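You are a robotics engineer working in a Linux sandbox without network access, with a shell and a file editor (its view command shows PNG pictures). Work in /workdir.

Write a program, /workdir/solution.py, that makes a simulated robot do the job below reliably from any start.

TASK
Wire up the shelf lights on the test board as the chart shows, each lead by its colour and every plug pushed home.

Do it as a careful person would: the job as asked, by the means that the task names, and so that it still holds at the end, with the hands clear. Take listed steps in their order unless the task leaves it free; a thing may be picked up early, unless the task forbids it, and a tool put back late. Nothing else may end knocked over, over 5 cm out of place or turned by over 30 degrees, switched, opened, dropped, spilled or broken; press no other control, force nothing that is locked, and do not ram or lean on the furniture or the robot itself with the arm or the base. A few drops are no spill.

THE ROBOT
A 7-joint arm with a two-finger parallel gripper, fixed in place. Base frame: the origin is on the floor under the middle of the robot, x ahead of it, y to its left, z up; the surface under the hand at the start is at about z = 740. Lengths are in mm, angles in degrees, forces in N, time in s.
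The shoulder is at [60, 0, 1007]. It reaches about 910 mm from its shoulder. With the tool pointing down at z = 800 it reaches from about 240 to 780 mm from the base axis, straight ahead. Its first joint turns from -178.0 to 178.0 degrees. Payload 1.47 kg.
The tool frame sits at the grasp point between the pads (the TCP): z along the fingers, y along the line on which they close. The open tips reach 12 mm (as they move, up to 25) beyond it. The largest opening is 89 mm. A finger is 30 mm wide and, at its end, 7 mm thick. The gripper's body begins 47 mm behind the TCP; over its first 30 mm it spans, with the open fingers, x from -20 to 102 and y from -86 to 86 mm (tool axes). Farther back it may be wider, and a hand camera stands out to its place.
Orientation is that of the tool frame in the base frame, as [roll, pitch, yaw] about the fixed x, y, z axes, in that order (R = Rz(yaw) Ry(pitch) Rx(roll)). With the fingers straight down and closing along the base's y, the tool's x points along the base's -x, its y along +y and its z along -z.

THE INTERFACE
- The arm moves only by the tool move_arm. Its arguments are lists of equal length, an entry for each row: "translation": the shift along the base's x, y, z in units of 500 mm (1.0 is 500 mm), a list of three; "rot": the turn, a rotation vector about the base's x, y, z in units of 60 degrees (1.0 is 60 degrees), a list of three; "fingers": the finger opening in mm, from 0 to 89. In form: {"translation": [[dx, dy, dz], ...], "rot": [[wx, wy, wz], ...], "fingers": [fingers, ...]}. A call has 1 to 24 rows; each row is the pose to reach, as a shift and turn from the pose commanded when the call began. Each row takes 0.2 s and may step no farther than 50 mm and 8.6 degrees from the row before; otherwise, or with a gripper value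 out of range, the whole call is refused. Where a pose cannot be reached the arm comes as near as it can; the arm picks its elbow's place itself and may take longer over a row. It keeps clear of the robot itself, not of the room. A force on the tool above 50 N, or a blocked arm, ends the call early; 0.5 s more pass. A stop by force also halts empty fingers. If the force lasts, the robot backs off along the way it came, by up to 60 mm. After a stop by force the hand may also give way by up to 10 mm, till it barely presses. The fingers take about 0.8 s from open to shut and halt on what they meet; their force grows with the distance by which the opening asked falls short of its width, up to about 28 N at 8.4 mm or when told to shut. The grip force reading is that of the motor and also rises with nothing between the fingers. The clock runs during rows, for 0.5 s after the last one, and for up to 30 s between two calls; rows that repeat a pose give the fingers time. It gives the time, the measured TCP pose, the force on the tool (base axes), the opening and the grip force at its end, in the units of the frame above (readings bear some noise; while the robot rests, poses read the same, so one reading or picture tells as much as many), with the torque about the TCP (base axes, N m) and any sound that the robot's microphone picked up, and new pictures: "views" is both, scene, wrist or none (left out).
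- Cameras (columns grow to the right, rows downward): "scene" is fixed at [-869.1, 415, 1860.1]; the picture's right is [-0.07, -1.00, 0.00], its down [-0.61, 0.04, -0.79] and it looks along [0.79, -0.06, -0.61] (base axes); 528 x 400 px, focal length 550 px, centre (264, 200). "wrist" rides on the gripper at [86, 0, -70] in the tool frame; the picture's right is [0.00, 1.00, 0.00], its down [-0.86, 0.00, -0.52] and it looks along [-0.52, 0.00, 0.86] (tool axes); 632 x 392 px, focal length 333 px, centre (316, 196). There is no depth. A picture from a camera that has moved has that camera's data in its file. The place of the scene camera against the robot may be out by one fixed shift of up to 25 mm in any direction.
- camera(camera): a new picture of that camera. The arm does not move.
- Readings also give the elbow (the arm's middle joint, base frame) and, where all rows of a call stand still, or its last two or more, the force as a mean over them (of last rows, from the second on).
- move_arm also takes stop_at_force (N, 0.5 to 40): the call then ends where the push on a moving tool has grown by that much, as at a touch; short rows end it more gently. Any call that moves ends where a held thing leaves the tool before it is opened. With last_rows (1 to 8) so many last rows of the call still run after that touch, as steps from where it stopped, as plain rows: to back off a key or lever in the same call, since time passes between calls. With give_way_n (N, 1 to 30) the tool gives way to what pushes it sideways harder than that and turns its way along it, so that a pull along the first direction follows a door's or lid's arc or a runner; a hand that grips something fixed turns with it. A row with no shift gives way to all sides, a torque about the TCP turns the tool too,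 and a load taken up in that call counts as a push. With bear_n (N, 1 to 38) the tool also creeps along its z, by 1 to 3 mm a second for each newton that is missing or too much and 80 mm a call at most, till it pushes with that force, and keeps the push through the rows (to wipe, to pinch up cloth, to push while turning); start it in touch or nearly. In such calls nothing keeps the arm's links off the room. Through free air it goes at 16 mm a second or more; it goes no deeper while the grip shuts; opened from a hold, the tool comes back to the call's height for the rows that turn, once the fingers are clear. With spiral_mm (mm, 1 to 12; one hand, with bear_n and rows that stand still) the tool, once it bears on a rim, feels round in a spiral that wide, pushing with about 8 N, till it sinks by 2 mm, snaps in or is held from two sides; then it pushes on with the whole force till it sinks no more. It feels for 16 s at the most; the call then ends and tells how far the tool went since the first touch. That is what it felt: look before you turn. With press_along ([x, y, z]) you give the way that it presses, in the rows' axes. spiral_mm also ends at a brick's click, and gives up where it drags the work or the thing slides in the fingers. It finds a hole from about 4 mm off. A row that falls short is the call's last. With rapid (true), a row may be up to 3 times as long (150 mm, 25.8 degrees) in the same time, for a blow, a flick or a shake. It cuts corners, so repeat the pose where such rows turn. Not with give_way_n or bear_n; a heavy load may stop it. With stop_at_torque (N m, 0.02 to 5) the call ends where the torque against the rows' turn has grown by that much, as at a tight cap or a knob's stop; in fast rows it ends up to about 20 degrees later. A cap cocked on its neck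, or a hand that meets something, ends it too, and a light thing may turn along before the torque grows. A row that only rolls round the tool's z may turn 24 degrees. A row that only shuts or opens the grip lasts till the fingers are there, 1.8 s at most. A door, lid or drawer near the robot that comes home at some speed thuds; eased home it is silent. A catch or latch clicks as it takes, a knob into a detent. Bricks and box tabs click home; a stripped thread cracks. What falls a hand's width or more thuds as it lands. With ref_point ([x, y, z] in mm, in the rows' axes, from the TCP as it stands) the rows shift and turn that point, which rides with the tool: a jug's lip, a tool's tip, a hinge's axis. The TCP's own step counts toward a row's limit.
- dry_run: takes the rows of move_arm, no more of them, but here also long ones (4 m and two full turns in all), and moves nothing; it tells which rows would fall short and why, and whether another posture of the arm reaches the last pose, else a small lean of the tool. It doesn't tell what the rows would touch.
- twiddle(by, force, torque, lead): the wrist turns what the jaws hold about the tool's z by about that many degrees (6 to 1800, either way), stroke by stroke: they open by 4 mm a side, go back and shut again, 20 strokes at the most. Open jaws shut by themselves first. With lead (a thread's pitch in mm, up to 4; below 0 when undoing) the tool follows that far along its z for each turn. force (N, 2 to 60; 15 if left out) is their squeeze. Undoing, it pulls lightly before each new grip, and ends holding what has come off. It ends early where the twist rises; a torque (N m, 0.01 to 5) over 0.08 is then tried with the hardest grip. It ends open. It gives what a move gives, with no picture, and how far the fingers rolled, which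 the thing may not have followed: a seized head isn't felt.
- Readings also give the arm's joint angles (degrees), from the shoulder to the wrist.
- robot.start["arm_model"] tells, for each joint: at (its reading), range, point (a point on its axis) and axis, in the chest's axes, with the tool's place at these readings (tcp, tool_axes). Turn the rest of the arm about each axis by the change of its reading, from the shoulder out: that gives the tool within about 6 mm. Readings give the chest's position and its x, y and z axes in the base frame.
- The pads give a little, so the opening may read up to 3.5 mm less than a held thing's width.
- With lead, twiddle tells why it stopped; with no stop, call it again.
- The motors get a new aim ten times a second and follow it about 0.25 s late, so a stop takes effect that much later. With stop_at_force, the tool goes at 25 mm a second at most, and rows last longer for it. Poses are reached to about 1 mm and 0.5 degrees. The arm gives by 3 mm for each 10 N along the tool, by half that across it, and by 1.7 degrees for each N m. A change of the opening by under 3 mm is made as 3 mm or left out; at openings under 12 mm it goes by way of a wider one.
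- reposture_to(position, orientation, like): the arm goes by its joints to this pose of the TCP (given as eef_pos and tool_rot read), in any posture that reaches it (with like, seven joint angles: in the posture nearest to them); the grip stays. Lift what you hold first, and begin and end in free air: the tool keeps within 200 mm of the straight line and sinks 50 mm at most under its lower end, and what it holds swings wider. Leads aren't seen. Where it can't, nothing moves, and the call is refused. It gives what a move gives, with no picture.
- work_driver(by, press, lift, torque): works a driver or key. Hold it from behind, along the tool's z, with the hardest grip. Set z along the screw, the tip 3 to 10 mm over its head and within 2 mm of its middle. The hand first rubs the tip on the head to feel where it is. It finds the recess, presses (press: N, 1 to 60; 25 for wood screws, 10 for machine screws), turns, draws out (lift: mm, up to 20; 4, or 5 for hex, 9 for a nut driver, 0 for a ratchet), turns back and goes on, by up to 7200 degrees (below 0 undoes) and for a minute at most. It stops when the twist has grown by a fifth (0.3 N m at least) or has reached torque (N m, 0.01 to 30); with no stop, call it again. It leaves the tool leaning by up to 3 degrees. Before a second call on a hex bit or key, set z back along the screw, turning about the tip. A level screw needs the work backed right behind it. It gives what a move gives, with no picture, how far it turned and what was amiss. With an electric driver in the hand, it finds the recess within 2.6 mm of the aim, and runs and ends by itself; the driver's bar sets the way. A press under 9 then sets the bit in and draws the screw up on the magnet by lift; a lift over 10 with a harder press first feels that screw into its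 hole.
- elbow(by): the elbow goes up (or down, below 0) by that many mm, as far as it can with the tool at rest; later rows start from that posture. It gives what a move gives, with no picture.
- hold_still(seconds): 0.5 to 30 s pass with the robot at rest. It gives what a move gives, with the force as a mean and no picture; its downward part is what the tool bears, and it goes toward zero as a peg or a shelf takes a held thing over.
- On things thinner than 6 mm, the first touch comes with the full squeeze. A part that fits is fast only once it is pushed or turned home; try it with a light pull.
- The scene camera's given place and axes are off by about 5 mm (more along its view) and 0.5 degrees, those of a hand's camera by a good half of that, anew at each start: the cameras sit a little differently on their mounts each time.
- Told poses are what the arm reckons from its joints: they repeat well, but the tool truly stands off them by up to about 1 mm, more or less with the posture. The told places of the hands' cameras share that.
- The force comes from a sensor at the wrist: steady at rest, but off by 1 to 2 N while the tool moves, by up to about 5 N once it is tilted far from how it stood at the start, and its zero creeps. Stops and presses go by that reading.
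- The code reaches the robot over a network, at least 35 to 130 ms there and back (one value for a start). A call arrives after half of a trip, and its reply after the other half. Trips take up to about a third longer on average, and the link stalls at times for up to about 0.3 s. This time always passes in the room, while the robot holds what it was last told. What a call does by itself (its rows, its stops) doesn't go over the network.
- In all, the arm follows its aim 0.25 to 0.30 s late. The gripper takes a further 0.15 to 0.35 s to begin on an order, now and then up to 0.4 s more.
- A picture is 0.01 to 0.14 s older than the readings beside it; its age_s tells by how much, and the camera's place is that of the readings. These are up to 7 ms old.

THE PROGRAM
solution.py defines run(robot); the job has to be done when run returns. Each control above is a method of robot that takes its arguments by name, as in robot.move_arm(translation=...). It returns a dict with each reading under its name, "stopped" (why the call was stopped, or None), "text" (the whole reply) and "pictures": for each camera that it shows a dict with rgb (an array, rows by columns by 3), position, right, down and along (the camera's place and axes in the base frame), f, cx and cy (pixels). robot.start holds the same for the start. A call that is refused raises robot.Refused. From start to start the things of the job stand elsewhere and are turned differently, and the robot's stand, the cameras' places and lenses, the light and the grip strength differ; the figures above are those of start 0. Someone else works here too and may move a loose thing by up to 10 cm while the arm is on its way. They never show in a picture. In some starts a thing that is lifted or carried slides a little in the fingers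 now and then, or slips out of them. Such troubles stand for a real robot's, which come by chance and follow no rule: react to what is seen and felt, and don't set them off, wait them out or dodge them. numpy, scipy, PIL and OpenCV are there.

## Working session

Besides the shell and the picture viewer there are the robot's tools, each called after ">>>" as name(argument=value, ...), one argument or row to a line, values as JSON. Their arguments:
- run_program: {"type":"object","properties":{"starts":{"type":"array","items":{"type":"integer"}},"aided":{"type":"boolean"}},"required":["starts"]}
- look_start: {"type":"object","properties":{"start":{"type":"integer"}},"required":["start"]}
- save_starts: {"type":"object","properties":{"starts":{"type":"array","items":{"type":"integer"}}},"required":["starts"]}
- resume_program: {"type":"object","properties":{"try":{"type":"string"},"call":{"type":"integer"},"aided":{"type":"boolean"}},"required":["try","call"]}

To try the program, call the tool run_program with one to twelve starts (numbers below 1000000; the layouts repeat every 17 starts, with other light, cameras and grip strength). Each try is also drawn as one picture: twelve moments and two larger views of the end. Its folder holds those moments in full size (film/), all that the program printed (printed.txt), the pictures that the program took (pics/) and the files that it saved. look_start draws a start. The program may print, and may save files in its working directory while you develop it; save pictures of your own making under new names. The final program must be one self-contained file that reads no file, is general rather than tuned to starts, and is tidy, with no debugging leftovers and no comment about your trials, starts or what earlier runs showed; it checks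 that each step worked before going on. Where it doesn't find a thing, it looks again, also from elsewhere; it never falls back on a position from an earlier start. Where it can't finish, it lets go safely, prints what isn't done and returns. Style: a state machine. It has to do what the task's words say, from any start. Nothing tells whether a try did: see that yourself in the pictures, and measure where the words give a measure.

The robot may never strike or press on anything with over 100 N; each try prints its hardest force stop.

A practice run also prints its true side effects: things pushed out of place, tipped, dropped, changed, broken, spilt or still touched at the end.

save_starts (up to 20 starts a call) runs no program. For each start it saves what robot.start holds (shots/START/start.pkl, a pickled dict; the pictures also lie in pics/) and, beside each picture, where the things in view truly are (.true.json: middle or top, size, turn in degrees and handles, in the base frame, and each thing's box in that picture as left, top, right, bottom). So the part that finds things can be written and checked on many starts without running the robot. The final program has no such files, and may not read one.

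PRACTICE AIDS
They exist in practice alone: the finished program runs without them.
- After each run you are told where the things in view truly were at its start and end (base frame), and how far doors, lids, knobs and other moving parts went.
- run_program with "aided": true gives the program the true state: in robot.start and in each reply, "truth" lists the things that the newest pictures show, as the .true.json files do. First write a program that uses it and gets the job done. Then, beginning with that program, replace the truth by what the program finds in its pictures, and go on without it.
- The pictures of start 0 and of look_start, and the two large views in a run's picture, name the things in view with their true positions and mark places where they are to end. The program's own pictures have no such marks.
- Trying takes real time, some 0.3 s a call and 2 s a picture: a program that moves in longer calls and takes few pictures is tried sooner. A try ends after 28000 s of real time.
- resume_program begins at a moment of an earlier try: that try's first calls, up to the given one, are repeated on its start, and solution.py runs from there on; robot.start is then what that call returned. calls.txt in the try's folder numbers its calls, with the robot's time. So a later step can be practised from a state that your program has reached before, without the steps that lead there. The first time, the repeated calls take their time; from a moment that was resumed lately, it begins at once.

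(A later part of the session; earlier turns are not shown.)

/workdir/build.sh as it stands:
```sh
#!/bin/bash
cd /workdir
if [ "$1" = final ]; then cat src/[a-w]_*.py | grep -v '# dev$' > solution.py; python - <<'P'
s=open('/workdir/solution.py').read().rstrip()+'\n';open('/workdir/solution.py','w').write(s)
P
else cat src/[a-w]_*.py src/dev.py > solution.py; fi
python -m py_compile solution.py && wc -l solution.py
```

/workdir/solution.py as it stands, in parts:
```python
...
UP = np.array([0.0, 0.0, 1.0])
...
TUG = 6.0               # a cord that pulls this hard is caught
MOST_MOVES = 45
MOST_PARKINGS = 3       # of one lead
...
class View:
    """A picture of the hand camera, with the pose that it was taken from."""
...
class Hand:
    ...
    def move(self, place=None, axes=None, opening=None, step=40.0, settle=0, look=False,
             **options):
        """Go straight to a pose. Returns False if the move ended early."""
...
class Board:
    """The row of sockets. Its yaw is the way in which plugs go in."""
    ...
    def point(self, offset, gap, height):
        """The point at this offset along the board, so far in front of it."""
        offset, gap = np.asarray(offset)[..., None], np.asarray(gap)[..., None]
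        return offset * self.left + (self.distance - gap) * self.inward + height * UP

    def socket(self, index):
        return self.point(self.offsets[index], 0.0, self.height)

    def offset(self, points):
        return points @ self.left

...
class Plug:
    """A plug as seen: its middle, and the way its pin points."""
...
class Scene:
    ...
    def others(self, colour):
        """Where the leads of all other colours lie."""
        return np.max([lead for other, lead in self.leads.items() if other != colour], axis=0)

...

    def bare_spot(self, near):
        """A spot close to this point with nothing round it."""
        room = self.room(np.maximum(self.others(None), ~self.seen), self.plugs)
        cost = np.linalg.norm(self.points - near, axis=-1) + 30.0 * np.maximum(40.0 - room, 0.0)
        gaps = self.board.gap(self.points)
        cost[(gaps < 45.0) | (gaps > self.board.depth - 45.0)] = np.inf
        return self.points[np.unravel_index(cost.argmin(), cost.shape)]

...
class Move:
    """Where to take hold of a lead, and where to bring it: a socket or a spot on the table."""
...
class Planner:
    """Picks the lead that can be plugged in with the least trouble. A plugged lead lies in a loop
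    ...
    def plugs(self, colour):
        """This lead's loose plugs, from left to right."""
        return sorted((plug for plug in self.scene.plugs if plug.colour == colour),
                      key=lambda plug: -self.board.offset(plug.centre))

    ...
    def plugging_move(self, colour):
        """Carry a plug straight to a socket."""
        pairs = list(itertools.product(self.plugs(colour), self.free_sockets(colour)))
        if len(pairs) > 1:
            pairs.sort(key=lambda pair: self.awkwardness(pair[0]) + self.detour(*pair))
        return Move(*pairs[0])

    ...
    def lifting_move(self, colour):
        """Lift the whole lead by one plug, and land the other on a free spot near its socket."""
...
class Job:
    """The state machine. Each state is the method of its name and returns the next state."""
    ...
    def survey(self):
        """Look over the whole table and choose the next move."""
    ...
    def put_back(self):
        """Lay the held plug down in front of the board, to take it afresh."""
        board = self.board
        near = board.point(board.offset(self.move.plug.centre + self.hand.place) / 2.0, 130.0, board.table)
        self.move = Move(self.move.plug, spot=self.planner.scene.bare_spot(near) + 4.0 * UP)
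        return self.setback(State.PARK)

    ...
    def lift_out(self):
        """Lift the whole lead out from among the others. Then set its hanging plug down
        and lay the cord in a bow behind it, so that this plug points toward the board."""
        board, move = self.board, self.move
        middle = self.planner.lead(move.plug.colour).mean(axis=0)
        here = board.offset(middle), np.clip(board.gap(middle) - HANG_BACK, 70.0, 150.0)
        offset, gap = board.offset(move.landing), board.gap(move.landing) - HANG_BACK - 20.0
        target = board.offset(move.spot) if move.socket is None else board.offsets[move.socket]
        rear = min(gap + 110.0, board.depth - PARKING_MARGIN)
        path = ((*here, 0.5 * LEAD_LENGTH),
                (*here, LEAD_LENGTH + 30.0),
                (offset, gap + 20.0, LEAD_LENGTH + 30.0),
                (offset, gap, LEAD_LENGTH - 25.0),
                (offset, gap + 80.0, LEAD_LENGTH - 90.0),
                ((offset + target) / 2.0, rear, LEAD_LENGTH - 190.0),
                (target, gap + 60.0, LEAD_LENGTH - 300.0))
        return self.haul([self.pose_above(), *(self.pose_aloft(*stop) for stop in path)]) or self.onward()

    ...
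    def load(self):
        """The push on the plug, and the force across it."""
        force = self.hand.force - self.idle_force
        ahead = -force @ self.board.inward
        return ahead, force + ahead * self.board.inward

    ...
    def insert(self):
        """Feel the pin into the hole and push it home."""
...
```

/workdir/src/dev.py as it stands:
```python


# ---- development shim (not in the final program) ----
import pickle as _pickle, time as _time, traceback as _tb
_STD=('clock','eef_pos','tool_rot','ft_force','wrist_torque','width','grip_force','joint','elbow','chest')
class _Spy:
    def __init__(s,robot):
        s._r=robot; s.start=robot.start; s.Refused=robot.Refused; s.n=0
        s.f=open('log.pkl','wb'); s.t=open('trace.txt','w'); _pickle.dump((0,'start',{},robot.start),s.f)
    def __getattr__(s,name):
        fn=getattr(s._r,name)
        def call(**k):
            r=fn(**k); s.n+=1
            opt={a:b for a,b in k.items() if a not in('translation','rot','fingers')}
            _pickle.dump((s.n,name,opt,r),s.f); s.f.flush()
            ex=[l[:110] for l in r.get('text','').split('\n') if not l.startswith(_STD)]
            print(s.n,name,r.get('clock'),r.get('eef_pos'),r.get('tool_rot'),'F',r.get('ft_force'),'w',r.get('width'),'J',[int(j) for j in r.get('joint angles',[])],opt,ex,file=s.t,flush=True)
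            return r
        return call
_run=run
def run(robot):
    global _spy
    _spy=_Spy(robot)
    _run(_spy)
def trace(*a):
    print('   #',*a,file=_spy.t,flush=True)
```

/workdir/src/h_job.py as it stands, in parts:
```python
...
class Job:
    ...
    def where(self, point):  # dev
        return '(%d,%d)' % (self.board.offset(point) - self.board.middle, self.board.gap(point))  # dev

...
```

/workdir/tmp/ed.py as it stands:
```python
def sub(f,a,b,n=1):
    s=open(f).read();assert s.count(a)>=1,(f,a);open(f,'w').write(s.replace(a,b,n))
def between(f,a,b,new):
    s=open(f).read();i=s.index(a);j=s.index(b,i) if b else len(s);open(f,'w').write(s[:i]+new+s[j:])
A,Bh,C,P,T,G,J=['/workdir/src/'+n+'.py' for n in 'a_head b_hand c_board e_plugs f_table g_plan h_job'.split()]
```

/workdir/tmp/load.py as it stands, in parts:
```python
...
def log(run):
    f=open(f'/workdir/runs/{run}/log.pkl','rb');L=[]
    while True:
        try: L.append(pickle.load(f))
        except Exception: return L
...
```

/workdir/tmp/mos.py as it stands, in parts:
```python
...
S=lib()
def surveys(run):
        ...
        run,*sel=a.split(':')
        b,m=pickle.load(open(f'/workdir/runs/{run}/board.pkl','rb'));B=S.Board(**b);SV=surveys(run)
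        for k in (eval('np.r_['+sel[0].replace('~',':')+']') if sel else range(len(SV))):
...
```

```bash
cd /workdir && sed -n '/^class State/,$p' solution.py | sed -n '1,60p;175,420p'
```

```text
class State(Enum):
    FIND_BOARD = auto()
    FIND_SOCKETS = auto()
    FEEL_TABLE = auto()
    READ_CHART = auto()
    SURVEY = auto()
    APPROACH = auto()
    GRIP_PLUG = auto()
    GRIP_CORD = auto()
    UNPLUG = auto()
    PARK = auto()
    LIFT_OUT = auto()
    CARRY = auto()
    CHECK_GRIP = auto()
    INSERT = auto()
    SHOVE = auto()
    RELEASE = auto()
    FINISH = auto()
    END = auto()


class Job:
    """The state machine. Each state is the method of its name and returns the next state."""

    def __init__(self, robot):
        self.hand = Hand(robot)
        self.visits = Counter()
        self.board = None
        self.sightings = []     # of each socket's ring
        self.planner = None
        self.move = None
        self.held = None        # the held plug or cord, in the tool's axes
        self.idle_force = None  # what the wrist reads with the plug free in front of its socket
        self.misses = 0         # pushes without a click
        self.tried = set()      # sockets that a plug was pushed into
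        self.lodged = None      # the move that takes out a plug which is stuck half way
        self.phantoms = []      # sightings of plugs that a closer look did not bear out

    def run(self):
        state = State.FIND_BOARD
        while state is not State.END:
            self.visits[state] += 1
            try:
                state = getattr(self, state.name.lower())()
            except self.hand.robot.Refused as refusal:
                print(f"A move was refused: {refusal}")
                state = self.after_refusal(state)

    def after_refusal(self, state):
        """The state to go on with if the robot has refused a move in this one."""
        self.hand.adopt_measured_pose()
        if self.planner is None or state is State.RELEASE or self.visits[State.SURVEY] > MOST_MOVES:
            return State.FINISH
        if state in (State.LIFT_OUT, State.CARRY, State.CHECK_GRIP):
            return self.put_back()
        return State.RELEASE

    # ---- Looking at the board ----

    def outward_gaze(self, place, wanted):
            view = self.look_down(board.offsets[index] + aside, 85.0, 160.0)
            plugs.append(seated_plug(view, colour, board, index))
        plugs.sort(key=lambda plug: plug.score)
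        return plugs[-1] if plugs[1].score > 0.3 else None

    def is_home(self, plug):
        return plug.score > 0.55 and abs(self.board.gap(plug.centre) - SEATED_GAP) < 3.2

    def check_sockets(self, views):
        """Make sure that the plugs which have clicked are still home, and find any that is stuck half way."""
        self.lodged = None
        for index in sorted(self.tried):
            plug = self.plug_in_socket(index, views)
            if plug is None or not self.is_home(plug):
                self.planner.seated.discard(index)
            if plug is None:
                self.tried.remove(index)
            elif index not in self.planner.seated:
                self.lodged = Move(plug, socket=index)

    def loose_plugs(self, view, colour, expected=()):
        board = self.board
        plugged = [view.on_level(view.project(board.socket(index) - SEATED_GAP * board.inward),
                                 board.table + PLUG_RADIUS)
                   for index in self.planner.sockets(colour) if index in self.tried]
        return [plug for plug in find_plugs(view, colour, board, expected)
                if all(np.linalg.norm(plug.centre - spot) > 15.0 for spot in plugged)]

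    def take_stock(self, scene, views):
        """Tell the planner of the loose plugs that show in these views."""
        def merit(plug):
            doubts = sum(other.colour == plug.colour and np.linalg.norm(other.centre - plug.centre) < 12.0
                         for other in self.phantoms)
            return plug.score + 0.05 * min(len(plug.cord), 5) - 0.3 * doubts

        scene.plugs = []
        for colour in COLOURS:
            if wanted := len(self.planner.free_sockets(colour)):
                plugs = distinct([plug for view in views for plug in self.loose_plugs(view, colour)])
                for plug in plugs:
                    plug.cord = scene.follow_cord(plug)
                plugs.sort(key=merit, reverse=True)
                scene.plugs += [plug for plug in plugs[:wanted] if merit(plug) > PLUG_MATCH]
        self.planner.update(scene)

    def survey(self):
        """Look over the whole table and choose the next move."""
        board, planner = self.board, self.planner
        way = 1.0 if board.offset(self.hand.place) > board.middle else -1.0
        scene = Scene(board, [self.look_down(board.middle + way * aside) for aside in (245.0, 0.0, -245.0)])
        self.check_sockets(scene.views)
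        if len(planner.seated) == SOCKET_COUNT or self.visits[State.SURVEY] > MOST_MOVES:
            return State.FINISH
        views = list(scene.views)
        self.take_stock(scene, views)
        if self.lodged:
            self.move = self.lodged
            return State.UNPLUG
        for aside in (-380.0, -130.0, 130.0, 380.0):
            if any(planner.missing(colour) for colour in COLOURS):
                gap = 110.0 + 8.0 * (self.visits[State.SURVEY] % 4)
                views.append(self.look_down(board.middle + way * aside, gap))
                self.take_stock(scene, views)
        self.move = planner.next_move() or planner.stirring_move()
        if self.move is None:
            self.phantoms.clear()
            planner.blocked.clear()
            return State.SURVEY
        return State.APPROACH if self.move.link is None else State.GRIP_CORD

    # ---- Taking hold ----

    def setback(self, state=State.RELEASE):
        """Count a failed step against the lead in hand."""
        self.planner.setbacks[self.move.plug.colour] += 1
        return state

    def blocked(self, point):
        """Note that the fingers could not take hold at this point."""
        self.planner.blocked.append(point)
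        return self.setback()

    def look_closely(self, point, yaw):
        """Bring the open hand over a point, with the camera's side toward yaw, and take a picture."""
        hand = self.hand
        axes = upright_axes(hand, point, yaw)
        above = point - 25.0 * heading(yaw)
        above[2] = self.board.table + 195.0
        hand.travel(hand.within_reach(above, axes), axes)
        hand.move(hand.place - 90.0 * UP, opening=60.0, settle=1, look=True)
        return hand.view()

    def approach(self):
        """Look at the plug from close by: it may have been moved."""
        plug = self.move.plug
        view = self.look_closely(plug.centre, plug.yaw)
        plugs = [other for other in self.loose_plugs(view, plug.colour, [plug.centre])
                 if np.linalg.norm(other.centre - plug.centre) < 20.0 and other.axis @ plug.axis > 0.9]
        if not plugs:
            self.phantoms.append(plug)
            return self.setback()
        plug.centre, plug.yaw = plugs[0].centre, plugs[0].yaw
        return State.GRIP_PLUG

    def lower_fingers(self, point, yaw, tips, pitch=0.0):
        """Feel the way down round this point, till the tips are at this height above the table.
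        Returns the height that they have reached."""
        hand = self.hand
        pose = grasp_pose(hand, point, yaw, self.board.table + tips, pitch)
        if pose is None:
            return np.inf
        place, axes = pose
        hand.move(hand.within_reach(place + 72.0 * UP, axes, 0.0), axes, NARROW, settle=2)
        if hand.move(place + 16.0 * UP, stop_at_force=5.0):
            hand.aim(place, axes, step=2.0, stop_at_force=4.0)
        return tips + hand.measured[0][2] - place[2]

    def close_on(self, point, axis):
        """Shut the fingers and note how they hold what is there."""
        self.hand.move(opening=0.0, look=True)
        place, axes = self.hand.measured
        self.held = Held(axes.T @ (point - place) * [1.0, 0.0, 1.0],
                         np.degrees(np.arcsin(axes[:, 2] @ axis)))

    def holds_anything(self):
        return self.hand.width > 1.0

    def holds_plug(self):
        return abs(self.hand.width - 2.0 * PLUG_RADIUS - 0.4) < 0.9

    def grip_plug(self):
        """Take the plug by its body; the opening tells whether that worked."""
        hand, plug = self.hand, self.move.plug
        wanted = HIGH_TIPS if self.planner.scene.beside(plug.pinch, plug.yaw) > 4.0 else LOW_TIPS
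        tips = self.lower_fingers(plug.pinch, plug.yaw, wanted)
        if HIGH_TIPS + 0.8 < tips < np.inf and self.board.gap(plug.pinch) < CAMERA_AHEAD + 40.0:
            # The camera may have met a tall module; leaning back lifts it.
            hand.move(hand.place + 30.0 * UP)
            tips = self.lower_fingers(plug.pinch, plug.yaw, LOW_TIPS, 8.0)
        if tips > HIGH_TIPS + 0.8:
            return self.blocked(plug.pinch)
        if hand.reading["stopped"]:
            hand.move(hand.place + 0.5 * UP)
        self.close_on(plug.centre, plug.axis)
        if not self.holds_plug():
            return self.blocked(plug.pinch)
        return self.onward() if self.move.landing is None else State.LIFT_OUT

    def onward(self):
        return State.PARK if self.move.socket is None else State.CARRY

    def grip_cord(self):
        """Pinch the cord of a plug that the fingers can't get at."""
        plug, link = self.move.plug, self.move.link
        point, yaw = plug.cord[link], plug.cord_yaw(link)
        view = self.look_closely(point, yaw)
        across = point + steps(12.0, 0.5)[:, None] * heading(yaw + 90.0)
        patch = across[:, None] + steps(8.0, 2.0)[:, None] * heading(yaw)
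        match = view.sample(view.cords[plug.colour], patch).mean(axis=1)
        found = across[np.convolve(match, np.ones(5), "same").argmax()]
        if match.max() < 0.3 or self.lower_fingers(found, yaw, 0.5) > 2.0:
            return self.blocked(point)
        self.close_on(found, heading(yaw))
        if not self.holds_anything() or self.hand.width > 5.0:
            return self.blocked(point)
        self.planner.snagged.discard(plug.colour)
        return self.setback(State.PARK)

    def unplug(self):
        """Take a plug that is not home, to draw it out and start afresh. It droops in its socket."""
        hand = self.hand
        self.held = Held(np.array([PINCH_BACK + 2.0, 0.0, FINGER_REACH - PLUG_RADIUS - 3.0]), 0.0)
        gap = max(self.board.gap(self.move.plug.centre), SEATED_GAP)
        hand.travel(*self.pose_at_socket(60.0, 120.0))
        hand.move(*self.pose_at_socket(gap, 45.0), opening=NARROW + 4.0, settle=2)
        if not hand.aim(*self.pose_at_socket(gap), stop_at_force=8.0):
            return self.setback()
        hand.move(opening=0.0)
        if hand.width < PLUG_RADIUS:
            self.tried.remove(self.move.socket)
            return self.setback()
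        return self.withdraw()

    # ---- Moving a lead ----

    def park(self):
        """Lay the held plug or cord down on its spot, or short of it if the cord gets tight."""
        hand, move = self.hand, self.move
        axes = tool_axes(self.board.yaw, self.held.pitch) if move.link is None else hand.axes
        place = move.spot - axes @ self.held.centre
        height = max(place[2] + 22.0, hand.place[2])
        start = np.r_[hand.place[:2], height]
        if not (hand.move(start, stop_at_force=TUG)
                and hand.move(np.r_[place[:2], height], axes, stop_at_force=TUG)):
            hand.move(0.8 * hand.place + 0.2 * start)
            self.planner.setbacks[move.plug.colour] += 1
        hand.move(np.r_[hand.place[:2], place[2] + 0.5], step=3.0, stop_at_force=4.0)
        self.planner.blocked.clear()
        return State.RELEASE

    def pose_at_socket(self, gap, rise=0.0):
        """The pose that holds the plug's middle this far in front of its socket,
        rolled round the plug as far as the reach needs."""
        hand, board = self.hand, self.board
        socket = board.socket(self.move.socket)
        side = np.sign(wrap(hand.bearing(socket) - board.yaw))
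        for roll in np.arange(0.0, 40.0):
            axes = turn_about(board.inward, side * roll) @ tool_axes(board.yaw, self.held.pitch)
            if hand.excess_reach(socket - axes @ self.held.centre, axes) < -5.0:
                break
        return socket - gap * board.inward + rise * UP - axes @ self.held.centre, axes

    def held_centre(self):
        place, axes = self.hand.measured
        return place + axes @ self.held.centre

    def put_back(self):
        """Lay the held plug down in front of the board, to take it afresh."""
        board = self.board
        near = board.point(board.offset(self.move.plug.centre + self.hand.place) / 2.0, 130.0, board.table)
        self.move = Move(self.move.plug, spot=self.planner.scene.bare_spot(near) + 4.0 * UP)
        return self.setback(State.PARK)

    def slipped(self):
        """The plug has moved in the fingers or left them. What they still hold is laid down."""
        return self.put_back() if self.holds_anything() else self.setback()

    def withdraw(self):
        """Pull the held plug out of its socket and put it back."""
        hand = self.hand
        hand.move(hand.place - 40.0 * self.board.inward, step=2.0, stop_at_force=40.0)
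        if hand.reading["stopped"] or not self.holds_anything():
            return self.setback()
        self.tried.discard(self.move.socket)
        return self.put_back()

    def pose_aloft(self, offset, gap, height):
        """The pose that holds the plug high over the table, leaning outward as far as the reach needs."""
        hand = self.hand
        point = self.board.point(offset, gap, self.board.table + height)
        upright = tool_axes(self.board.yaw, self.held.pitch)
        for lean in np.arange(0.0, 45.0):
            axes = turn_about(heading(hand.bearing(point) - 90.0), lean) @ upright
            if hand.excess_reach(point - axes @ self.held.centre, axes) < -15.0:
                break
        return point - axes @ self.held.centre, axes
```

```bash
cd /workdir && ./build.sh dev >/dev/null && python tmp/mos.py 017_start2:8,13,19,21,24,25,26,27,29
```

```text
(no output)
```

View /workdir/tmp/a.png

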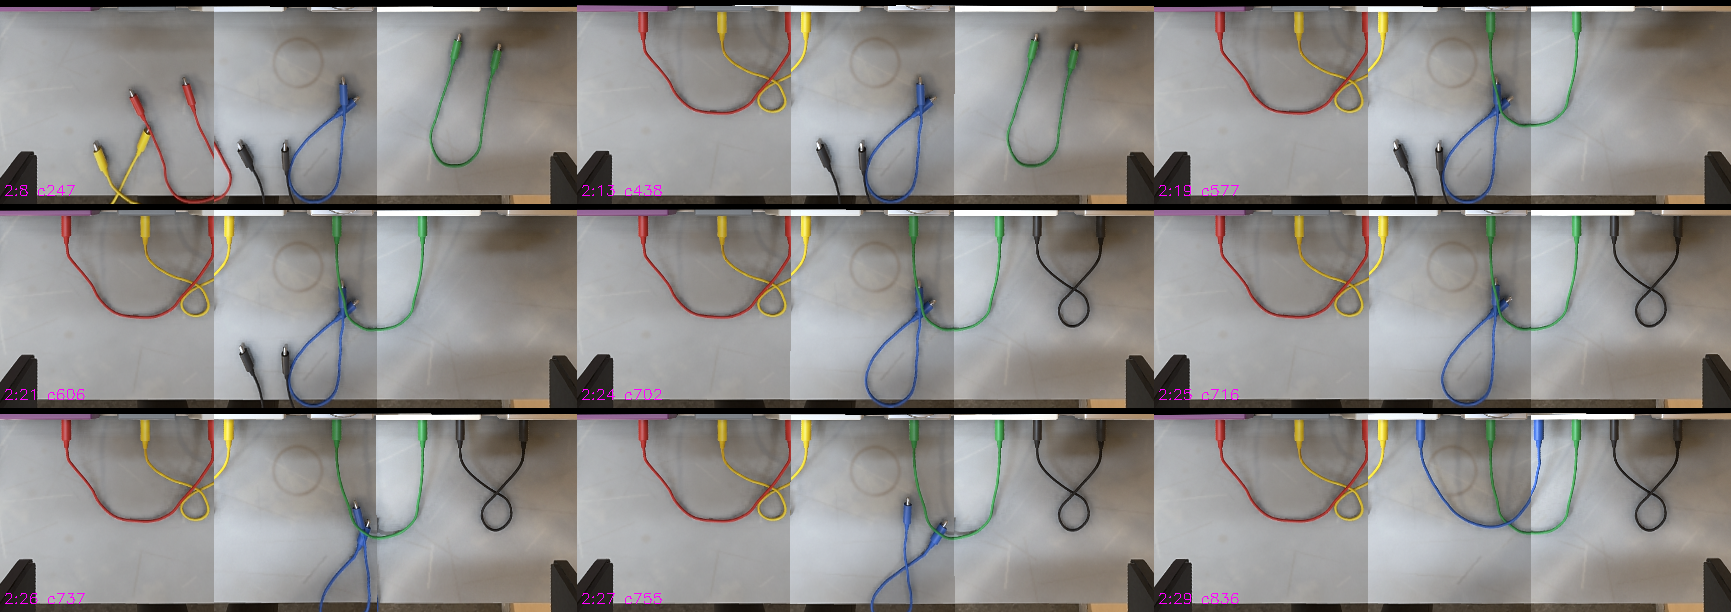

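```bash
cd /workdir && cat > tmp/e1.py <<'E'
import sys;sys.path.insert(0,'/workdir/tmp')
from ed import *
sub(T,'''    def bare_spot(self, near):
        """A spot close to this point with nothing round it."""
        room = self.room(np.maximum(self.others(None), ~self.seen), self.plugs)
''','''    def bare_spot(self, near, plugs=()):
        """A spot close to this point with nothing round it, nor any of these further plugs."""
        room = self.room(np.maximum(self.others(None), ~self.seen), [*self.plugs, *plugs])
''')
sub(J,'''        board = self.board
        near = board.point(board.offset(self.move.plug.centre + self.hand.place) / 2.0, 130.0, board.table)
        self.move = Move(self.move.plug, spot=self.planner.scene.bare_spot(near) + 4.0 * UP)
''','''        board, move = self.board, self.move
        near = board.point(board.offset(move.plug.centre + self.hand.place) / 2.0, 130.0, board.table)
        landed = [] if move.landing is None else [Plug(move.plug.colour, move.landing, board.yaw)]
        self.move = Move(move.plug, spot=self.planner.scene.bare_spot(near, landed) + 4.0 * UP)
''')
sub(A,'MOST_MOVES = 45','MOST_MOVES = 60')
E
python tmp/e1.py && ./build.sh dev && python - <<'E'
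import sys;sys.path.insert(0,'/workdir/tmp')
from mos import *
import mos;S=mos.S;S.trace=lambda *a:None
run='017_start2';b,m=pickle.load(open(f'/workdir/runs/{run}/board.pkl','rb'));B=S.Board(**b);SV=surveys(run)
class R: start=log(run)[0][3]
J=S.Job(R);J.board=B;J.planner=S.Planner(J.hand,B,['red','yellow','red','yellow','blue','green','blue','green','black','black'])
it=iter(SV[7]);J.look_down=lambda *a:S.View(next(it)[1],m);J.survey()
J.move=J.planner.lifting_move('blue');L=J.move.landing;J.hand.place=B.socket(4)
print(J.put_back(),J.where(L),J.where(J.move.spot))
J.move=J.planner.plugging_move('green');print(J.put_back(),J.where(J.move.spot))
E
./build.sh final && cp solution.py tmp/final1.py && grep -c 'trace\|_pickle\|# dev\|open(\|_fake\|truth' solution.py; awk 'length>110' solution.py | wc -l; ls runs/017_start2; head -3 runs/017_start2/calls.txt | cut -c1-200
```

```text
1880 solution.py
State.PARK (-77,135) (-32,129)
State.PARK (-87,133)
1824 solution.py
0
0
board.pkl
calls.txt
film
film.png
log.pkl
pics
printed.txt
solution.py
trace.txt
1 1.2 s move_arm
2 1.3 s camera
3 8.2 s reposture_to
```

>>> run_program(
  starts=[68,69,70,71,72,73,74,75,76,77,78,79],
)

```text
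start 68: the program ran to its end; ended at 896 s after 502 calls; force stops 0; side effects: none; picture: runs/018_start68/film.png
truly, at the start (base frame, mm): red lead middle [304.0, 298.0, 742.0]; red plug middle [374.0, 388.0, 746.0], turned -54.0 degrees; red plug middle [412.0, 336.0, 746.0], turned -54.0 degrees; yellow lead middle [163.0, 288.0, 739.0]; yellow plug middle [172.0, 401.0, 746.0], turned -21.0 degrees; yellow plug middle [231.0, 379.0, 746.0], turned -21.0 degrees; blue lead middle [471.0, 164.0, 742.0]; blue plug middle [548.0, 248.0, 746.0], turned -59.0 degrees; blue plug middle [581.0, 193.0, 746.0], turned -59.0 degrees; green lead middle [651.0, -1.0, 742.0]; green plug middle [703.0, 100.0, 746.0], turned -44.0 degrees; green plug middle [749.0, 56.0, 746.0], turned -44.0 degrees; black lead middle [357.0, 200.0, 742.0]; black plug middle [425.0, 292.0, 746.0], turned -53.0 degrees; black plug middle [464.0, 241.0, 746.0], turned -53.0 degrees
truly, at the end (base frame, mm): red lead middle [290.0, 421.0, 761.0]; red plug middle [291.0, 559.0, 784.0], turned -45.0 degrees; red plug middle [429.0, 421.0, 784.0], turned -45.0 degrees; yellow lead middle [342.0, 361.0, 762.0]; yellow plug middle [365.0, 485.0, 784.0], turned -45.0 degrees; yellow plug middle [464.0, 386.0, 784.0], turned -46.0 degrees; blue lead middle [494.0, 215.0, 761.0]; blue plug middle [499.0, 351.0, 784.0], turned -45.0 degrees; blue plug middle [630.0, 220.0, 784.0], turned -45.0 degrees; green lead middle [541.0, 162.0, 762.0]; green plug middle [565.0, 285.0, 784.0], turned -45.0 degrees; green plug middle [665.0, 185.0, 784.0], turned -45.0 degrees; black lead middle [662.0, 52.0, 763.0]; black plug middle [700.0, 149.0, 785.0], turned -45.0 degrees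; short divider middle [143.0, 656.0, 767.0], turned 45.0 degrees; slotted block middle [113.0, 686.0, 749.0], turned -45.0 degrees
10 of 10 plugs are home.

start 69: the program ran to its end; ended at 1033 s after 542 calls; force stops 0; side effects: none; picture: runs/018_start69/film.png
truly, at the start (base frame, mm): red lead middle [368.0, 277.0, 744.0]; red plug middle [374.0, 391.0, 746.0], turned -23.0 degrees; red plug middle [433.0, 369.0, 746.0], turned -20.0 degrees; yellow lead middle [299.0, 420.0, 742.0]; yellow plug middle [363.0, 514.0, 746.0], turned -51.0 degrees; yellow plug middle [404.0, 465.0, 746.0], turned -51.0 degrees; blue lead middle [520.0, 66.0, 743.0]; blue plug middle [581.0, 162.0, 746.0], turned -49.0 degrees; blue plug middle [623.0, 114.0, 746.0], turned -48.0 degrees; green lead middle [624.0, 98.0, 742.0]; green plug middle [715.0, 167.0, 746.0], turned -69.0 degrees; green plug middle [738.0, 107.0, 746.0], turned -69.0 degrees; black lead middle [415.0, 265.0, 742.0]; black plug middle [492.0, 349.0, 746.0], turned -59.0 degrees; black plug middle [525.0, 295.0, 746.0], turned -59.0 degrees
truly, at the end (base frame, mm): red lead middle [368.0, 419.0, 766.0]; red plug middle [499.0, 422.0, 784.0], turned 136.0 degrees; red plug middle [362.0, 559.0, 784.0], turned -45.0 degrees; yellow lead middle [424.0, 373.0, 765.0]; yellow plug middle [535.0, 386.0, 784.0], turned -45.0 degrees; yellow plug middle [436.0, 485.0, 784.0], turned -45.0 degrees; blue lead middle [568.0, 230.0, 779.0]; blue plug middle [701.0, 220.0, 784.0], turned -45.0 degrees; blue plug middle [570.0, 351.0, 784.0], turned -45.0 degrees; green lead middle [612.0, 162.0, 760.0]; green plug middle [636.0, 285.0, 784.0], turned -45.0 degrees; green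 plug middle [736.0, 185.0, 784.0], turned -45.0 degrees; black lead middle [757.0, 35.0, 771.0]; black plug middle [772.0, 149.0, 784.0], turned -45.0 degrees; black plug middle [832.0, 89.0, 784.0], turned 135.0 degrees; wiring chart middle [818.0, 474.0, 873.0], turned -47.0 degrees
10 of 10 plugs are home.

start 70: the program ran to its end; ended at 1104 s after 569 calls; force stops 0; side effects: none; picture: runs/018_start70/film.png
truly, at the start (base frame, mm): red lead middle [355.0, 267.0, 743.0]; red plug middle [378.0, 383.0, 746.0], turned -26.0 degrees; red plug middle [431.0, 347.0, 746.0], turned -24.0 degrees; yellow lead middle [275.0, 439.0, 742.0]; yellow plug middle [341.0, 533.0, 746.0], turned -51.0 degrees; yellow plug middle [381.0, 483.0, 746.0], turned -51.0 degrees; blue lead middle [560.0, 79.0, 744.0]; blue plug middle [582.0, 190.0, 746.0], turned -26.0 degrees; blue plug middle [638.0, 163.0, 746.0], turned -32.0 degrees; green lead middle [622.0, 71.0, 742.0]; green plug middle [699.0, 156.0, 746.0], turned -58.0 degrees; green plug middle [732.0, 101.0, 746.0], turned -58.0 degrees; black lead middle [451.0, 255.0, 744.0]; black plug middle [535.0, 333.0, 746.0], turned -63.0 degrees; black plug middle [564.0, 276.0, 746.0], turned -64.0 degrees; compartment lid middle [21.0, 615.0, 752.0], turned -39.0 degrees
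truly, at the end (base frame, mm): red lead middle [335.0, 455.0, 767.0]; red plug middle [464.0, 457.0, 784.0], turned 136.0 degrees; red plug middle [326.0, 595.0, 784.0], turned -45.0 degrees; yellow lead middle [389.0, 410.0, 764.0]; yellow plug middle [499.0, 422.0, 784.0], turned -45.0 degrees; yellow plug middle [400.0, 520.0, 784.0], turned -44.0 degrees; blue lead middle [537.0, 247.0, 765.0]; blue plug middle [665.0, 255.0, 783.0], turned 137.0 degrees; blue plug middle [535.0, 386.0, 784.0], turned -45.0 degrees; green lead middle [576.0, 197.0, 761.0]; green plug middle [600.0, 320.0, 784.0], turned -45.0 degrees; green plug middle [701.0, 220.0, 784.0], turned -45.0 degrees; black lead middle [697.0, 74.0, 759.0]; black plug middle [736.0, 184.0, 784.0], turned -45.0 degrees; black plug middle [796.0, 124.0, 783.0], turned -45.0 degrees; short divider middle [178.0, 692.0, 767.0], turned 45.0 degrees
10 of 10 plugs are home.

start 71: the program ran to its end; ended at 959 s after 552 calls; force stops 0; side effects: none; picture: runs/018_start71/film.png
truly, at the start (base frame, mm): red lead middle [330.0, 253.0, 744.0]; red plug middle [329.0, 367.0, 746.0], turned -15.0 degrees; red plug middle [391.0, 350.0, 747.0], turned -15.0 degrees; yellow lead middle [185.0, 441.0, 742.0]; yellow plug middle [285.0, 496.0, 746.0], turned -78.0 degrees; yellow plug middle [299.0, 433.0, 746.0], turned -78.0 degrees; blue lead middle [495.0, 21.0, 742.0]; blue plug middle [519.0, 132.0, 746.0], turned -28.0 degrees; blue plug middle [575.0, 102.0, 746.0], turned -28.0 degrees; green lead middle [602.0, -70.0, 742.0]; green plug middle [621.0, 42.0, 746.0], turned -26.0 degrees; green plug middle [679.0, 14.0, 746.0], turned -26.0 degrees; black lead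 middle [337.0, 252.0, 744.0]; black plug middle [434.0, 312.0, 746.0], turned -76.0 degrees; black plug middle [451.0, 252.0, 746.0], turned -75.0 degrees; short divider middle [178.0, 621.0, 767.0], turned 45.0 degrees
truly, at the end (base frame, mm): red lead middle [346.0, 400.0, 769.0]; red plug middle [326.0, 524.0, 784.0], turned 135.0 degrees; red plug middle [464.0, 386.0, 784.0], turned 134.0 degrees; yellow lead middle [378.0, 324.0, 763.0]; yellow plug middle [400.0, 450.0, 783.0], turned -46.0 degrees; yellow plug middle [499.0, 351.0, 784.0], turned -45.0 degrees; blue lead middle [529.0, 179.0, 762.0]; blue plug middle [535.0, 315.0, 784.0], turned -45.0 degrees; blue plug middle [665.0, 184.0, 783.0], turned -44.0 degrees; green lead middle [577.0, 126.0, 762.0]; green plug middle [601.0, 250.0, 784.0], turned -45.0 degrees; green plug middle [701.0, 149.0, 784.0], turned -45.0 degrees; black lead middle [693.0, 24.0, 760.0]; black plug middle [796.0, 54.0, 784.0], turned -45.0 degrees; black plug middle [736.0, 114.0, 784.0], turned -45.0 degrees; short divider middle [178.0, 621.0, 767.0], turned 45.0 degrees
10 of 10 plugs are home.

start 72: the program ran to its end; ended at 918 s after 536 calls; force stops 0; side effects: none; picture: runs/018_start72/film.png
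truly, at the start (base frame, mm): red lead middle [349.0, -51.0, 742.0]; red plug middle [462.0, -35.0, 746.0], turned -98.0 degrees; red plug middle [453.0, -98.0, 746.0], turned -98.0 degrees; yellow lead middle [265.0, 31.0, 739.0]; yellow plug middle [369.0, 79.0, 746.0], turned -82.0 degrees; yellow plug middle [378.0, 17.0, 746.0], turned -82.0 degrees; blue lead middle [334.0, -391.0, 742.0]; blue plug middle [447.0, -373.0, 746.0], turned -97.0 degrees; blue plug middle [439.0, -436.0, 746.0], turned -97.0 degrees; green lead middle [393.0, -574.0, 742.0]; green plug middle [481.0, -502.0, 746.0], turned -67.0 degrees; green plug middle [506.0, -560.0, 746.0], turned -67.0 degrees; black lead middle [365.0, -255.0, 742.0]; black plug middle [465.0, -201.0, 746.0], turned -78.0 degrees; black plug middle [478.0, -263.0, 746.0], turned -78.0 degrees; wiring chart middle [803.0, -149.0, 873.0], turned -86.0 degrees
truly, at the end (base frame, mm): red lead middle [453.0, -7.0, 761.0]; red plug middle [551.0, 90.0, 784.0], turned -90.0 degrees; red plug middle [551.0, -105.0, 784.0], turned -90.0 degrees; yellow lead middle [447.0, -84.0, 761.0]; yellow plug middle [550.0, -15.0, 784.0], turned -90.0 degrees; yellow plug middle [551.0, -155.0, 785.0], turned -90.0 degrees; blue lead middle [451.0, -297.0, 761.0]; green lead middle [447.0, -368.0, 762.0]; short divider middle [515.0, 263.0, 767.0], turned 0.0 degrees; slotted block middle [515.0, 305.0, 749.0], turned -90.0 degrees; wiring chart middle [803.0, -149.0, 873.0], turned -86.0 degrees; compartment lid middle [350.0, 320.0, 752.0], turned -84.0 degrees
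10 of 10 plugs are home.

start 73: the program ran to its end; ended at 981 s after 550 calls; force stops 0; side effects: none; picture: runs/018_start73/film.png
truly, at the start (base frame, mm): red lead middle [408.0, 31.0, 744.0]; red plug middle [523.0, 35.0, 746.0], turned -102.0 degrees; red plug middle [505.0, -26.0, 746.0], turned -105.0 degrees; yellow lead middle [393.0, 92.0, 742.0]; yellow plug middle [479.0, 168.0, 746.0], turned -65.0 degrees; yellow plug middle [506.0, 110.0, 746.0], turned -67.0 degrees; blue lead middle [365.0, -339.0, 742.0]; blue plug middle [466.0, -303.0, 746.0], turned -97.0 degrees; blue plug middle [459.0, -366.0, 746.0], turned -97.0 degrees; green lead middle [260.0, -404.0, 738.0]; green plug middle [364.0, -358.0, 747.0], turned -83.0 degrees; green plug middle [372.0, -421.0, 746.0], turned -83.0 degrees; black lead middle [379.0, -217.0, 742.0]; black plug middle [476.0, -156.0, 746.0], turned -74.0 degrees; black plug middle [494.0, -218.0, 746.0], turned -74.0 degrees
truly, at the end (base frame, mm): red lead middle [454.0, 44.0, 760.0]; red plug middle [551.0, 140.0, 784.0], turned -90.0 degrees; red plug middle [551.0, -55.0, 784.0], turned -90.0 degrees; yellow lead middle [447.0, -36.0, 762.0]; yellow plug middle [551.0, 35.0, 784.0], turned -90.0 degrees; yellow plug middle [551.0, -105.0, 784.0], turned -90.0 degrees; blue lead middle [461.0, -261.0, 759.0]; blue plug middle [551.0, -155.0, 784.0], turned -90.0 degrees; green lead middle [448.0, -320.0, 760.0]; short divider middle [515.0, 313.0, 767.0], turned 0.0 degrees; short divider middle [515.0, 355.0, 767.0], turned 0.0 degrees; slotted block middle [515.0, 355.0, 749.0], turned -90.0 degrees; wiring chart middle [809.0, -102.0, 873.0], turned -86.0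 degrees; short divider middle [515.0, 397.0, 767.0], turned 0.0 degrees; compartment lid middle [350.0, 370.0, 752.0], turned -84.0 degrees; drawer side middle [485.0, 461.0, 770.0], turned 0.0 degrees
10 of 10 plugs are home.

start 74: the program ran to its end; ended at 848 s after 482 calls; force stops 0; side effects: none; picture: runs/018_start74/film.png
truly, at the start (base frame, mm): red lead middle [342.0, 341.0, 742.0]; red plug middle [354.0, 454.0, 746.0], turned -24.0 degrees; red plug middle [414.0, 430.0, 746.0], turned -22.0 degrees; yellow lead middle [171.0, 449.0, 742.0]; yellow plug middle [227.0, 548.0, 746.0], turned -46.0 degrees; yellow plug middle [272.0, 502.0, 746.0], turned -46.0 degrees; blue lead middle [516.0, 118.0, 742.0]; blue plug middle [598.0, 198.0, 746.0], turned -62.0 degrees; blue plug middle [628.0, 142.0, 746.0], turned -62.0 degrees; green lead middle [516.0, -11.0, 737.0]; green plug middle [594.0, 72.0, 746.0], turned -59.0 degrees; green plug middle [626.0, 17.0, 746.0], turned -59.0 degrees; black lead middle [338.0, 284.0, 743.0]; black plug middle [414.0, 369.0, 746.0], turned -57.0 degrees; black plug middle [448.0, 315.0, 746.0], turned -59.0 degrees
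truly, at the end (base frame, mm): red lead middle [326.0, 456.0, 761.0]; red plug middle [326.0, 595.0, 784.0], turned -45.0 degrees; red plug middle [464.0, 457.0, 784.0], turned -45.0 degrees; yellow lead middle [376.0, 396.0, 762.0]; yellow plug middle [400.0, 520.0, 784.0], turned -45.0 degrees; yellow plug middle [499.0, 421.0, 784.0], turned -45.0 degrees; blue lead middle [529.0, 251.0, 761.0]; blue plug middle [535.0, 386.0, 784.0], turned -45.0 degrees; blue plug middle [665.0, 255.0, 784.0], turned -45.0 degrees; green lead middle [575.0, 198.0, 762.0]; green plug middle [601.0, 320.0, 784.0], turned -45.0 degrees; green plug middle [700.0, 220.0, 784.0], turned -47.0 degrees; black lead middle [692.0, 79.0, 760.0]; black plug middle [736.0, 185.0, 784.0], turned -44.0 degrees; black plug middle [796.0, 124.0, 784.0], turned -46.0 degrees
10 of 10 plugs are home.

start 75: the program ran to its end; ended at 928 s after 509 calls; force stops 0; side effects: none; picture: runs/018_start75/film.png
truly, at the start (base frame, mm): red lead middle [382.0, -117.0, 742.0]; red plug middle [470.0, -45.0, 746.0], turned -67.0 degrees; red plug middle [495.0, -104.0, 746.0], turned -67.0 degrees; yellow lead middle [379.0, 104.0, 742.0]; yellow plug middle [493.0, 106.0, 746.0], turned -105.0 degrees; yellow plug middle [476.0, 44.0, 746.0], turned -105.0 degrees; blue lead middle [296.0, -441.0, 742.0]; blue plug middle [388.0, -374.0, 746.0], turned -70.0 degrees; blue plug middle [410.0, -433.0, 746.0], turned -70.0 degrees; green lead middle [396.0, -596.0, 742.0]; green plug middle [500.0, -550.0, 746.0], turned -82.0 degrees; green plug middle [509.0, -613.0, 746.0], turned -82.0 degrees; black lead middle [355.0, -223.0, 742.0]; black plug middle [465.0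, -194.0, 746.0], turned -91.0 degrees; black plug middle [463.0, -258.0, 746.0], turned -91.0 degrees
truly, at the end (base frame, mm): red lead middle [453.0, -58.0, 760.0]; red plug middle [551.0, 40.0, 784.0], turned -90.0 degrees; red plug middle [551.0, -155.0, 784.0], turned -90.0 degrees; yellow lead middle [463.0, -136.0, 766.0]; yellow plug middle [551.0, -205.0, 784.0], turned -90.0 degrees; yellow plug middle [551.0, -65.0, 784.0], turned -90.0 degrees; blue lead middle [451.0, -347.0, 761.0]; blue plug middle [551.0, -255.0, 784.0], turned -90.0 degrees; blue plug middle [551.0, -440.0, 784.0], turned -90.0 degrees; green lead middle [447.0, -418.0, 762.0]; green plug middle [551.0, -490.0, 784.0], turned -90.0 degrees; black lead middle [446.0, -591.0, 760.0]; black plug middle [551.0, -540.0, 784.0], turned -90.0 degrees; black plug middle [551.0, -625.0, 784.0], turned -90.0 degrees; short divider middle [515.0, 213.0, 767.0], turned 0.0 degrees; short divider middle [515.0, 255.0, 767.0], turned 0.0 degrees
10 of 10 plugs are home.

start 76: the program ran to its end; ended at 995 s after 556 calls; force stops 0; side effects: none; picture: runs/018_start76/film.png
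truly, at the start (base frame, mm): red lead middle [400.0, 12.0, 742.0]; red plug middle [505.0, 56.0, 746.0], turned -84.0 degrees; red plug middle [512.0, -8.0, 746.0], turned -84.0 degrees; yellow lead middle [275.0, 43.0, 740.0]; yellow plug middle [359.0, 121.0, 746.0], turned -63.0 degrees; yellow plug middle [386.0, 65.0, 747.0], turned -62.0 degrees; blue lead middle [391.0, -357.0, 742.0]; blue plug middle [498.0, -319.0, 746.0], turned -87.0 degrees; blue plug middle [502.0, -383.0, 746.0], turned -87.0 degrees; green lead middle [397.0, -466.0, 742.0]; green plug middle [507.0, -495.0, 746.0], turned -121.0 degrees; green plug middle [474.0, -550.0, 746.0], turned -121.0 degrees; black lead middle [370.0, -256.0, 742.0]; black plug middle [460.0, -186.0, 746.0], turned -68.0 degrees; black plug middle [484.0, -245.0, 746.0], turned -68.0 degrees
truly, at the end (base frame, mm): red lead middle [453.0, 42.0, 761.0]; red plug middle [551.0, 140.0, 784.0], turned -90.0 degrees; red plug middle [551.0, -55.0, 784.0], turned -90.0 degrees; yellow lead middle [448.0, -28.0, 759.0]; yellow plug middle [551.0, 35.0, 784.0], turned -90.0 degrees; yellow plug middle [551.0, -105.0, 784.0], turned -90.0 degrees; blue lead middle [456.0, -255.0, 766.0]; green lead middle [447.0, -318.0, 762.0]; black plug middle [551.0, -525.0, 784.0], turned -90.0 degrees; short divider middle [515.0, 313.0, 767.0], turned 0.0 degrees; slotted block middle [515.0, 355.0, 749.0], turned -90.0 degrees; compartment lid middle [350.0, 370.0, 752.0], turned -84.0 degrees; wiring chart middle [820.0, -224.0, 873.0], turned -83.0 degrees
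10 of 10 plugs are home.

start 77: the program ran to its end; ended at 1008 s after 533 calls; force stops 0; side effects: none; picture: runs/018_start77/film.png
truly, at the start (base frame, mm): red lead middle [306.0, 312.0, 742.0]; red plug middle [390.0, 396.0, 746.0], turned -72.0 degrees; red plug middle [410.0, 335.0, 746.0], turned -72.0 degrees; yellow lead middle [198.0, 294.0, 742.0]; yellow plug middle [222.0, 405.0, 746.0], turned -28.0 degrees; yellow plug middle [277.0, 375.0, 746.0], turned -28.0 degrees; blue lead middle [426.0, 73.0, 743.0]; blue plug middle [527.0, 129.0, 746.0], turned -71.0 degrees; blue plug middle [539.0, 65.0, 746.0], turned -78.0 degrees; green lead middle [613.0, 32.0, 742.0]; green plug middle [657.0, 137.0, 746.0], turned -39.0 degrees; green plug middle [707.0, 97.0, 746.0], turned -39.0 degrees; black lead middle [439.0, 157.0, 742.0]; black plug middle [464.0, 269.0, 746.0], turned -26.0 degrees; black plug middle [519.0, 238.0, 746.0], turned -30.0 degrees
truly, at the end (base frame, mm): red lead middle [331.0, 380.0, 761.0]; red plug middle [326.0, 524.0, 784.0], turned -45.0 degrees; red plug middle [464.0, 386.0, 784.0], turned -45.0 degrees; yellow lead middle [386.0, 324.0, 771.0]; yellow plug middle [499.0, 351.0, 784.0], turned 136.0 degrees; yellow plug middle [400.0, 450.0, 784.0], turned -45.0 degrees; blue lead middle [529.0, 181.0, 759.0]; blue plug middle [535.0, 315.0, 784.0], turned -45.0 degrees; blue plug middle [666.0, 185.0, 784.0], turned -45.0 degrees; green lead middle [585.0, 122.0, 768.0]; green plug middle [701.0, 149.0, 784.0], turned 136.0 degrees; green plug middle [600.0, 250.0, 784.0], turned -45.0 degrees; black lead middle [688.0, 13.0, 760.0]; black plug middle [736.0, 114.0, 784.0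], turned -45.0 degrees; black plug middle [796.0, 53.0, 784.0], turned -45.0 degrees; short divider middle [178.0, 621.0, 767.0], turned 45.0 degrees
10 of 10 plugs are home.

start 78: the program ran to its end; ended at 1002 s after 510 calls; force stops 0; side effects: none; picture: runs/018_start78/film.png
truly, at the start (base frame, mm): red lead middle [343.0, 267.0, 742.0]; red plug middle [367.0, 379.0, 746.0], turned -28.0 degrees; red plug middle [424.0, 348.0, 746.0], turned -28.0 degrees; yellow lead middle [193.0, 477.0, 742.0]; yellow plug middle [287.0, 543.0, 746.0], turned -71.0 degrees; yellow plug middle [307.0, 482.0, 746.0], turned -71.0 degrees; blue lead middle [374.0, 131.0, 737.0]; blue plug middle [438.0, 225.0, 747.0], turned -51.0 degrees; blue plug middle [478.0, 176.0, 746.0], turned -50.0 degrees; green lead middle [556.0, 30.0, 742.0]; green plug middle [652.0, 90.0, 746.0], turned -74.0 degrees; green plug middle [670.0, 29.0, 746.0], turned -74.0 degrees; black lead middle [415.0, 229.0, 744.0]; black plug middle [463.0, 321.0, 746.0], turned -54.0 degrees; black plug middle [501.0, 269.0, 746.0], turned -54.0 degrees
truly, at the end (base frame, mm): red lead middle [333.0, 454.0, 767.0]; red plug middle [463.0, 456.0, 784.0], turned 135.0 degrees; red plug middle [326.0, 594.0, 784.0], turned -45.0 degrees; yellow lead middle [377.0, 396.0, 762.0]; yellow plug middle [400.0, 521.0, 784.0], turned -45.0 degrees; yellow plug middle [499.0, 422.0, 784.0], turned -45.0 degrees; blue lead middle [532.0, 268.0, 777.0]; blue plug middle [665.0, 256.0, 784.0], turned -45.0 degrees; blue plug middle [534.0, 386.0, 784.0], turned -45.0 degrees; green lead middle [576.0, 197.0, 760.0]; green plug middle [600.0, 320.0, 784.0], turned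 -45.0 degrees; green plug middle [700.0, 220.0, 784.0], turned -45.0 degrees; black lead middle [687.0, 101.0, 768.0]; black plug middle [796.0, 125.0, 784.0], turned -45.0 degrees; black plug middle [736.0, 185.0, 784.0], turned 135.0 degrees; wiring chart middle [721.0, 526.0, 873.0], turned -44.0 degrees
10 of 10 plugs are home.

start 79: the program ran to its end; ended at 889 s after 507 calls; force stops 0; side effects: none; picture: runs/018_start79/film.png
truly, at the start (base frame, mm): red lead middle [229.0, 320.0, 743.0]; red plug middle [324.0, 384.0, 746.0], turned -69.0 degrees; red plug middle [343.0, 323.0, 746.0], turned -72.0 degrees; yellow lead middle [186.0, 391.0, 743.0]; yellow plug middle [168.0, 503.0, 746.0], turned -6.0 degrees; yellow plug middle [232.0, 497.0, 746.0], turned -8.0 degrees; blue lead middle [484.0, 44.0, 742.0]; blue plug middle [525.0, 151.0, 746.0], turned -37.0 degrees; blue plug middle [576.0, 112.0, 746.0], turned -37.0 degrees; green lead middle [604.0, 37.0, 742.0]; green plug middle [641.0, 145.0, 746.0], turned -36.0 degrees; green plug middle [693.0, 107.0, 746.0], turned -36.0 degrees; black lead middle [415.0, 178.0, 742.0]; black plug middle [411.0, 292.0, 746.0], turned -14.0 degrees; black plug middle [473.0, 276.0, 746.0], turned -14.0 degrees; short divider middle [113.0, 686.0, 767.0], turned 45.0 degrees
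truly, at the end (base frame, mm): red lead middle [290.0, 421.0, 761.0]; red plug middle [291.0, 559.0, 784.0], turned -45.0 degrees; red plug middle [429.0, 422.0, 784.0], turned -45.0 degrees; yellow lead middle [344.0, 360.0, 760.0]; yellow plug middle [365.0, 485.0, 784.0], turned -45.0 degrees; yellow plug middle [464.0, 386.0, 784.0], turned -45.0 degrees; blue lead middle [494.0, 215.0, 762.0]; blue plug middle [499.0, 351.0, 784.0], turned -45.0 degrees; blue plug middle [630.0, 220.0, 784.0], turned -45.0 degrees; green lead middle [541.0, 162.0, 762.0]; green plug middle [565.0, 285.0, 784.0], turned -45.0 degrees; green plug middle [665.0, 185.0, 784.0], turned -45.0 degrees; black lead middle [667.0, 47.0, 764.0]; black plug middle [761.0, 89.0, 784.0], turned -45.0 degrees; black plug middle [701.0, 149.0, 784.0], turned -45.0 degrees; wiring chart middle [720.0, 515.0, 873.0], turned -40.0 degrees
10 of 10 plugs are home.
```

```bash
cd /workdir; cmp solution.py tmp/final1.py && echo same; ls runs/018_start72; ls runs/018_start72/pics | tail -8; cut -d' ' -f4- runs/018_start*/calls.txt | sort | uniq -c | sort -rn | head; grep -i 'thud\|left the' runs/015_start60/calls.txt runs/015_start52/calls.txt | head -3; cat runs/018_start72/printed.txt
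cat > tmp/last.py <<'E'
# last three hand-camera pictures of each run, the rows with the sockets
import sys,glob,numpy as np,cv2
from PIL import Image
rows=[]
for run in sys.argv[1:]:
    f=sorted(glob.glob(f'/workdir/runs/{run}/pics/*wrist*.png'))[-3:]
    im=np.hstack([np.asarray(Image.open(p).convert('RGB'))[60:250,40:-40] for p in f]).copy()
    cv2.putText(im,run[9:],(3,20),0,.7,(255,0,255),2);rows.append(im)
Image.fromarray(np.vstack(rows)).save('/workdir/tmp/a.png')
E
python tmp/last.py 018_start68 018_start72 018_start73 018_start75 018_start76
```

```text
same
calls.txt
film
film.png
pics
printed.txt
solution.py
554_wrist.json
554_wrist.png
581_wrist.json
581_wrist.png
583_wrist.json
583_wrist.png
586_wrist.json
586_wrist.png
   5478 move_arm
    666 camera
    204 reposture_to
10 of 10 plugs are home.
```

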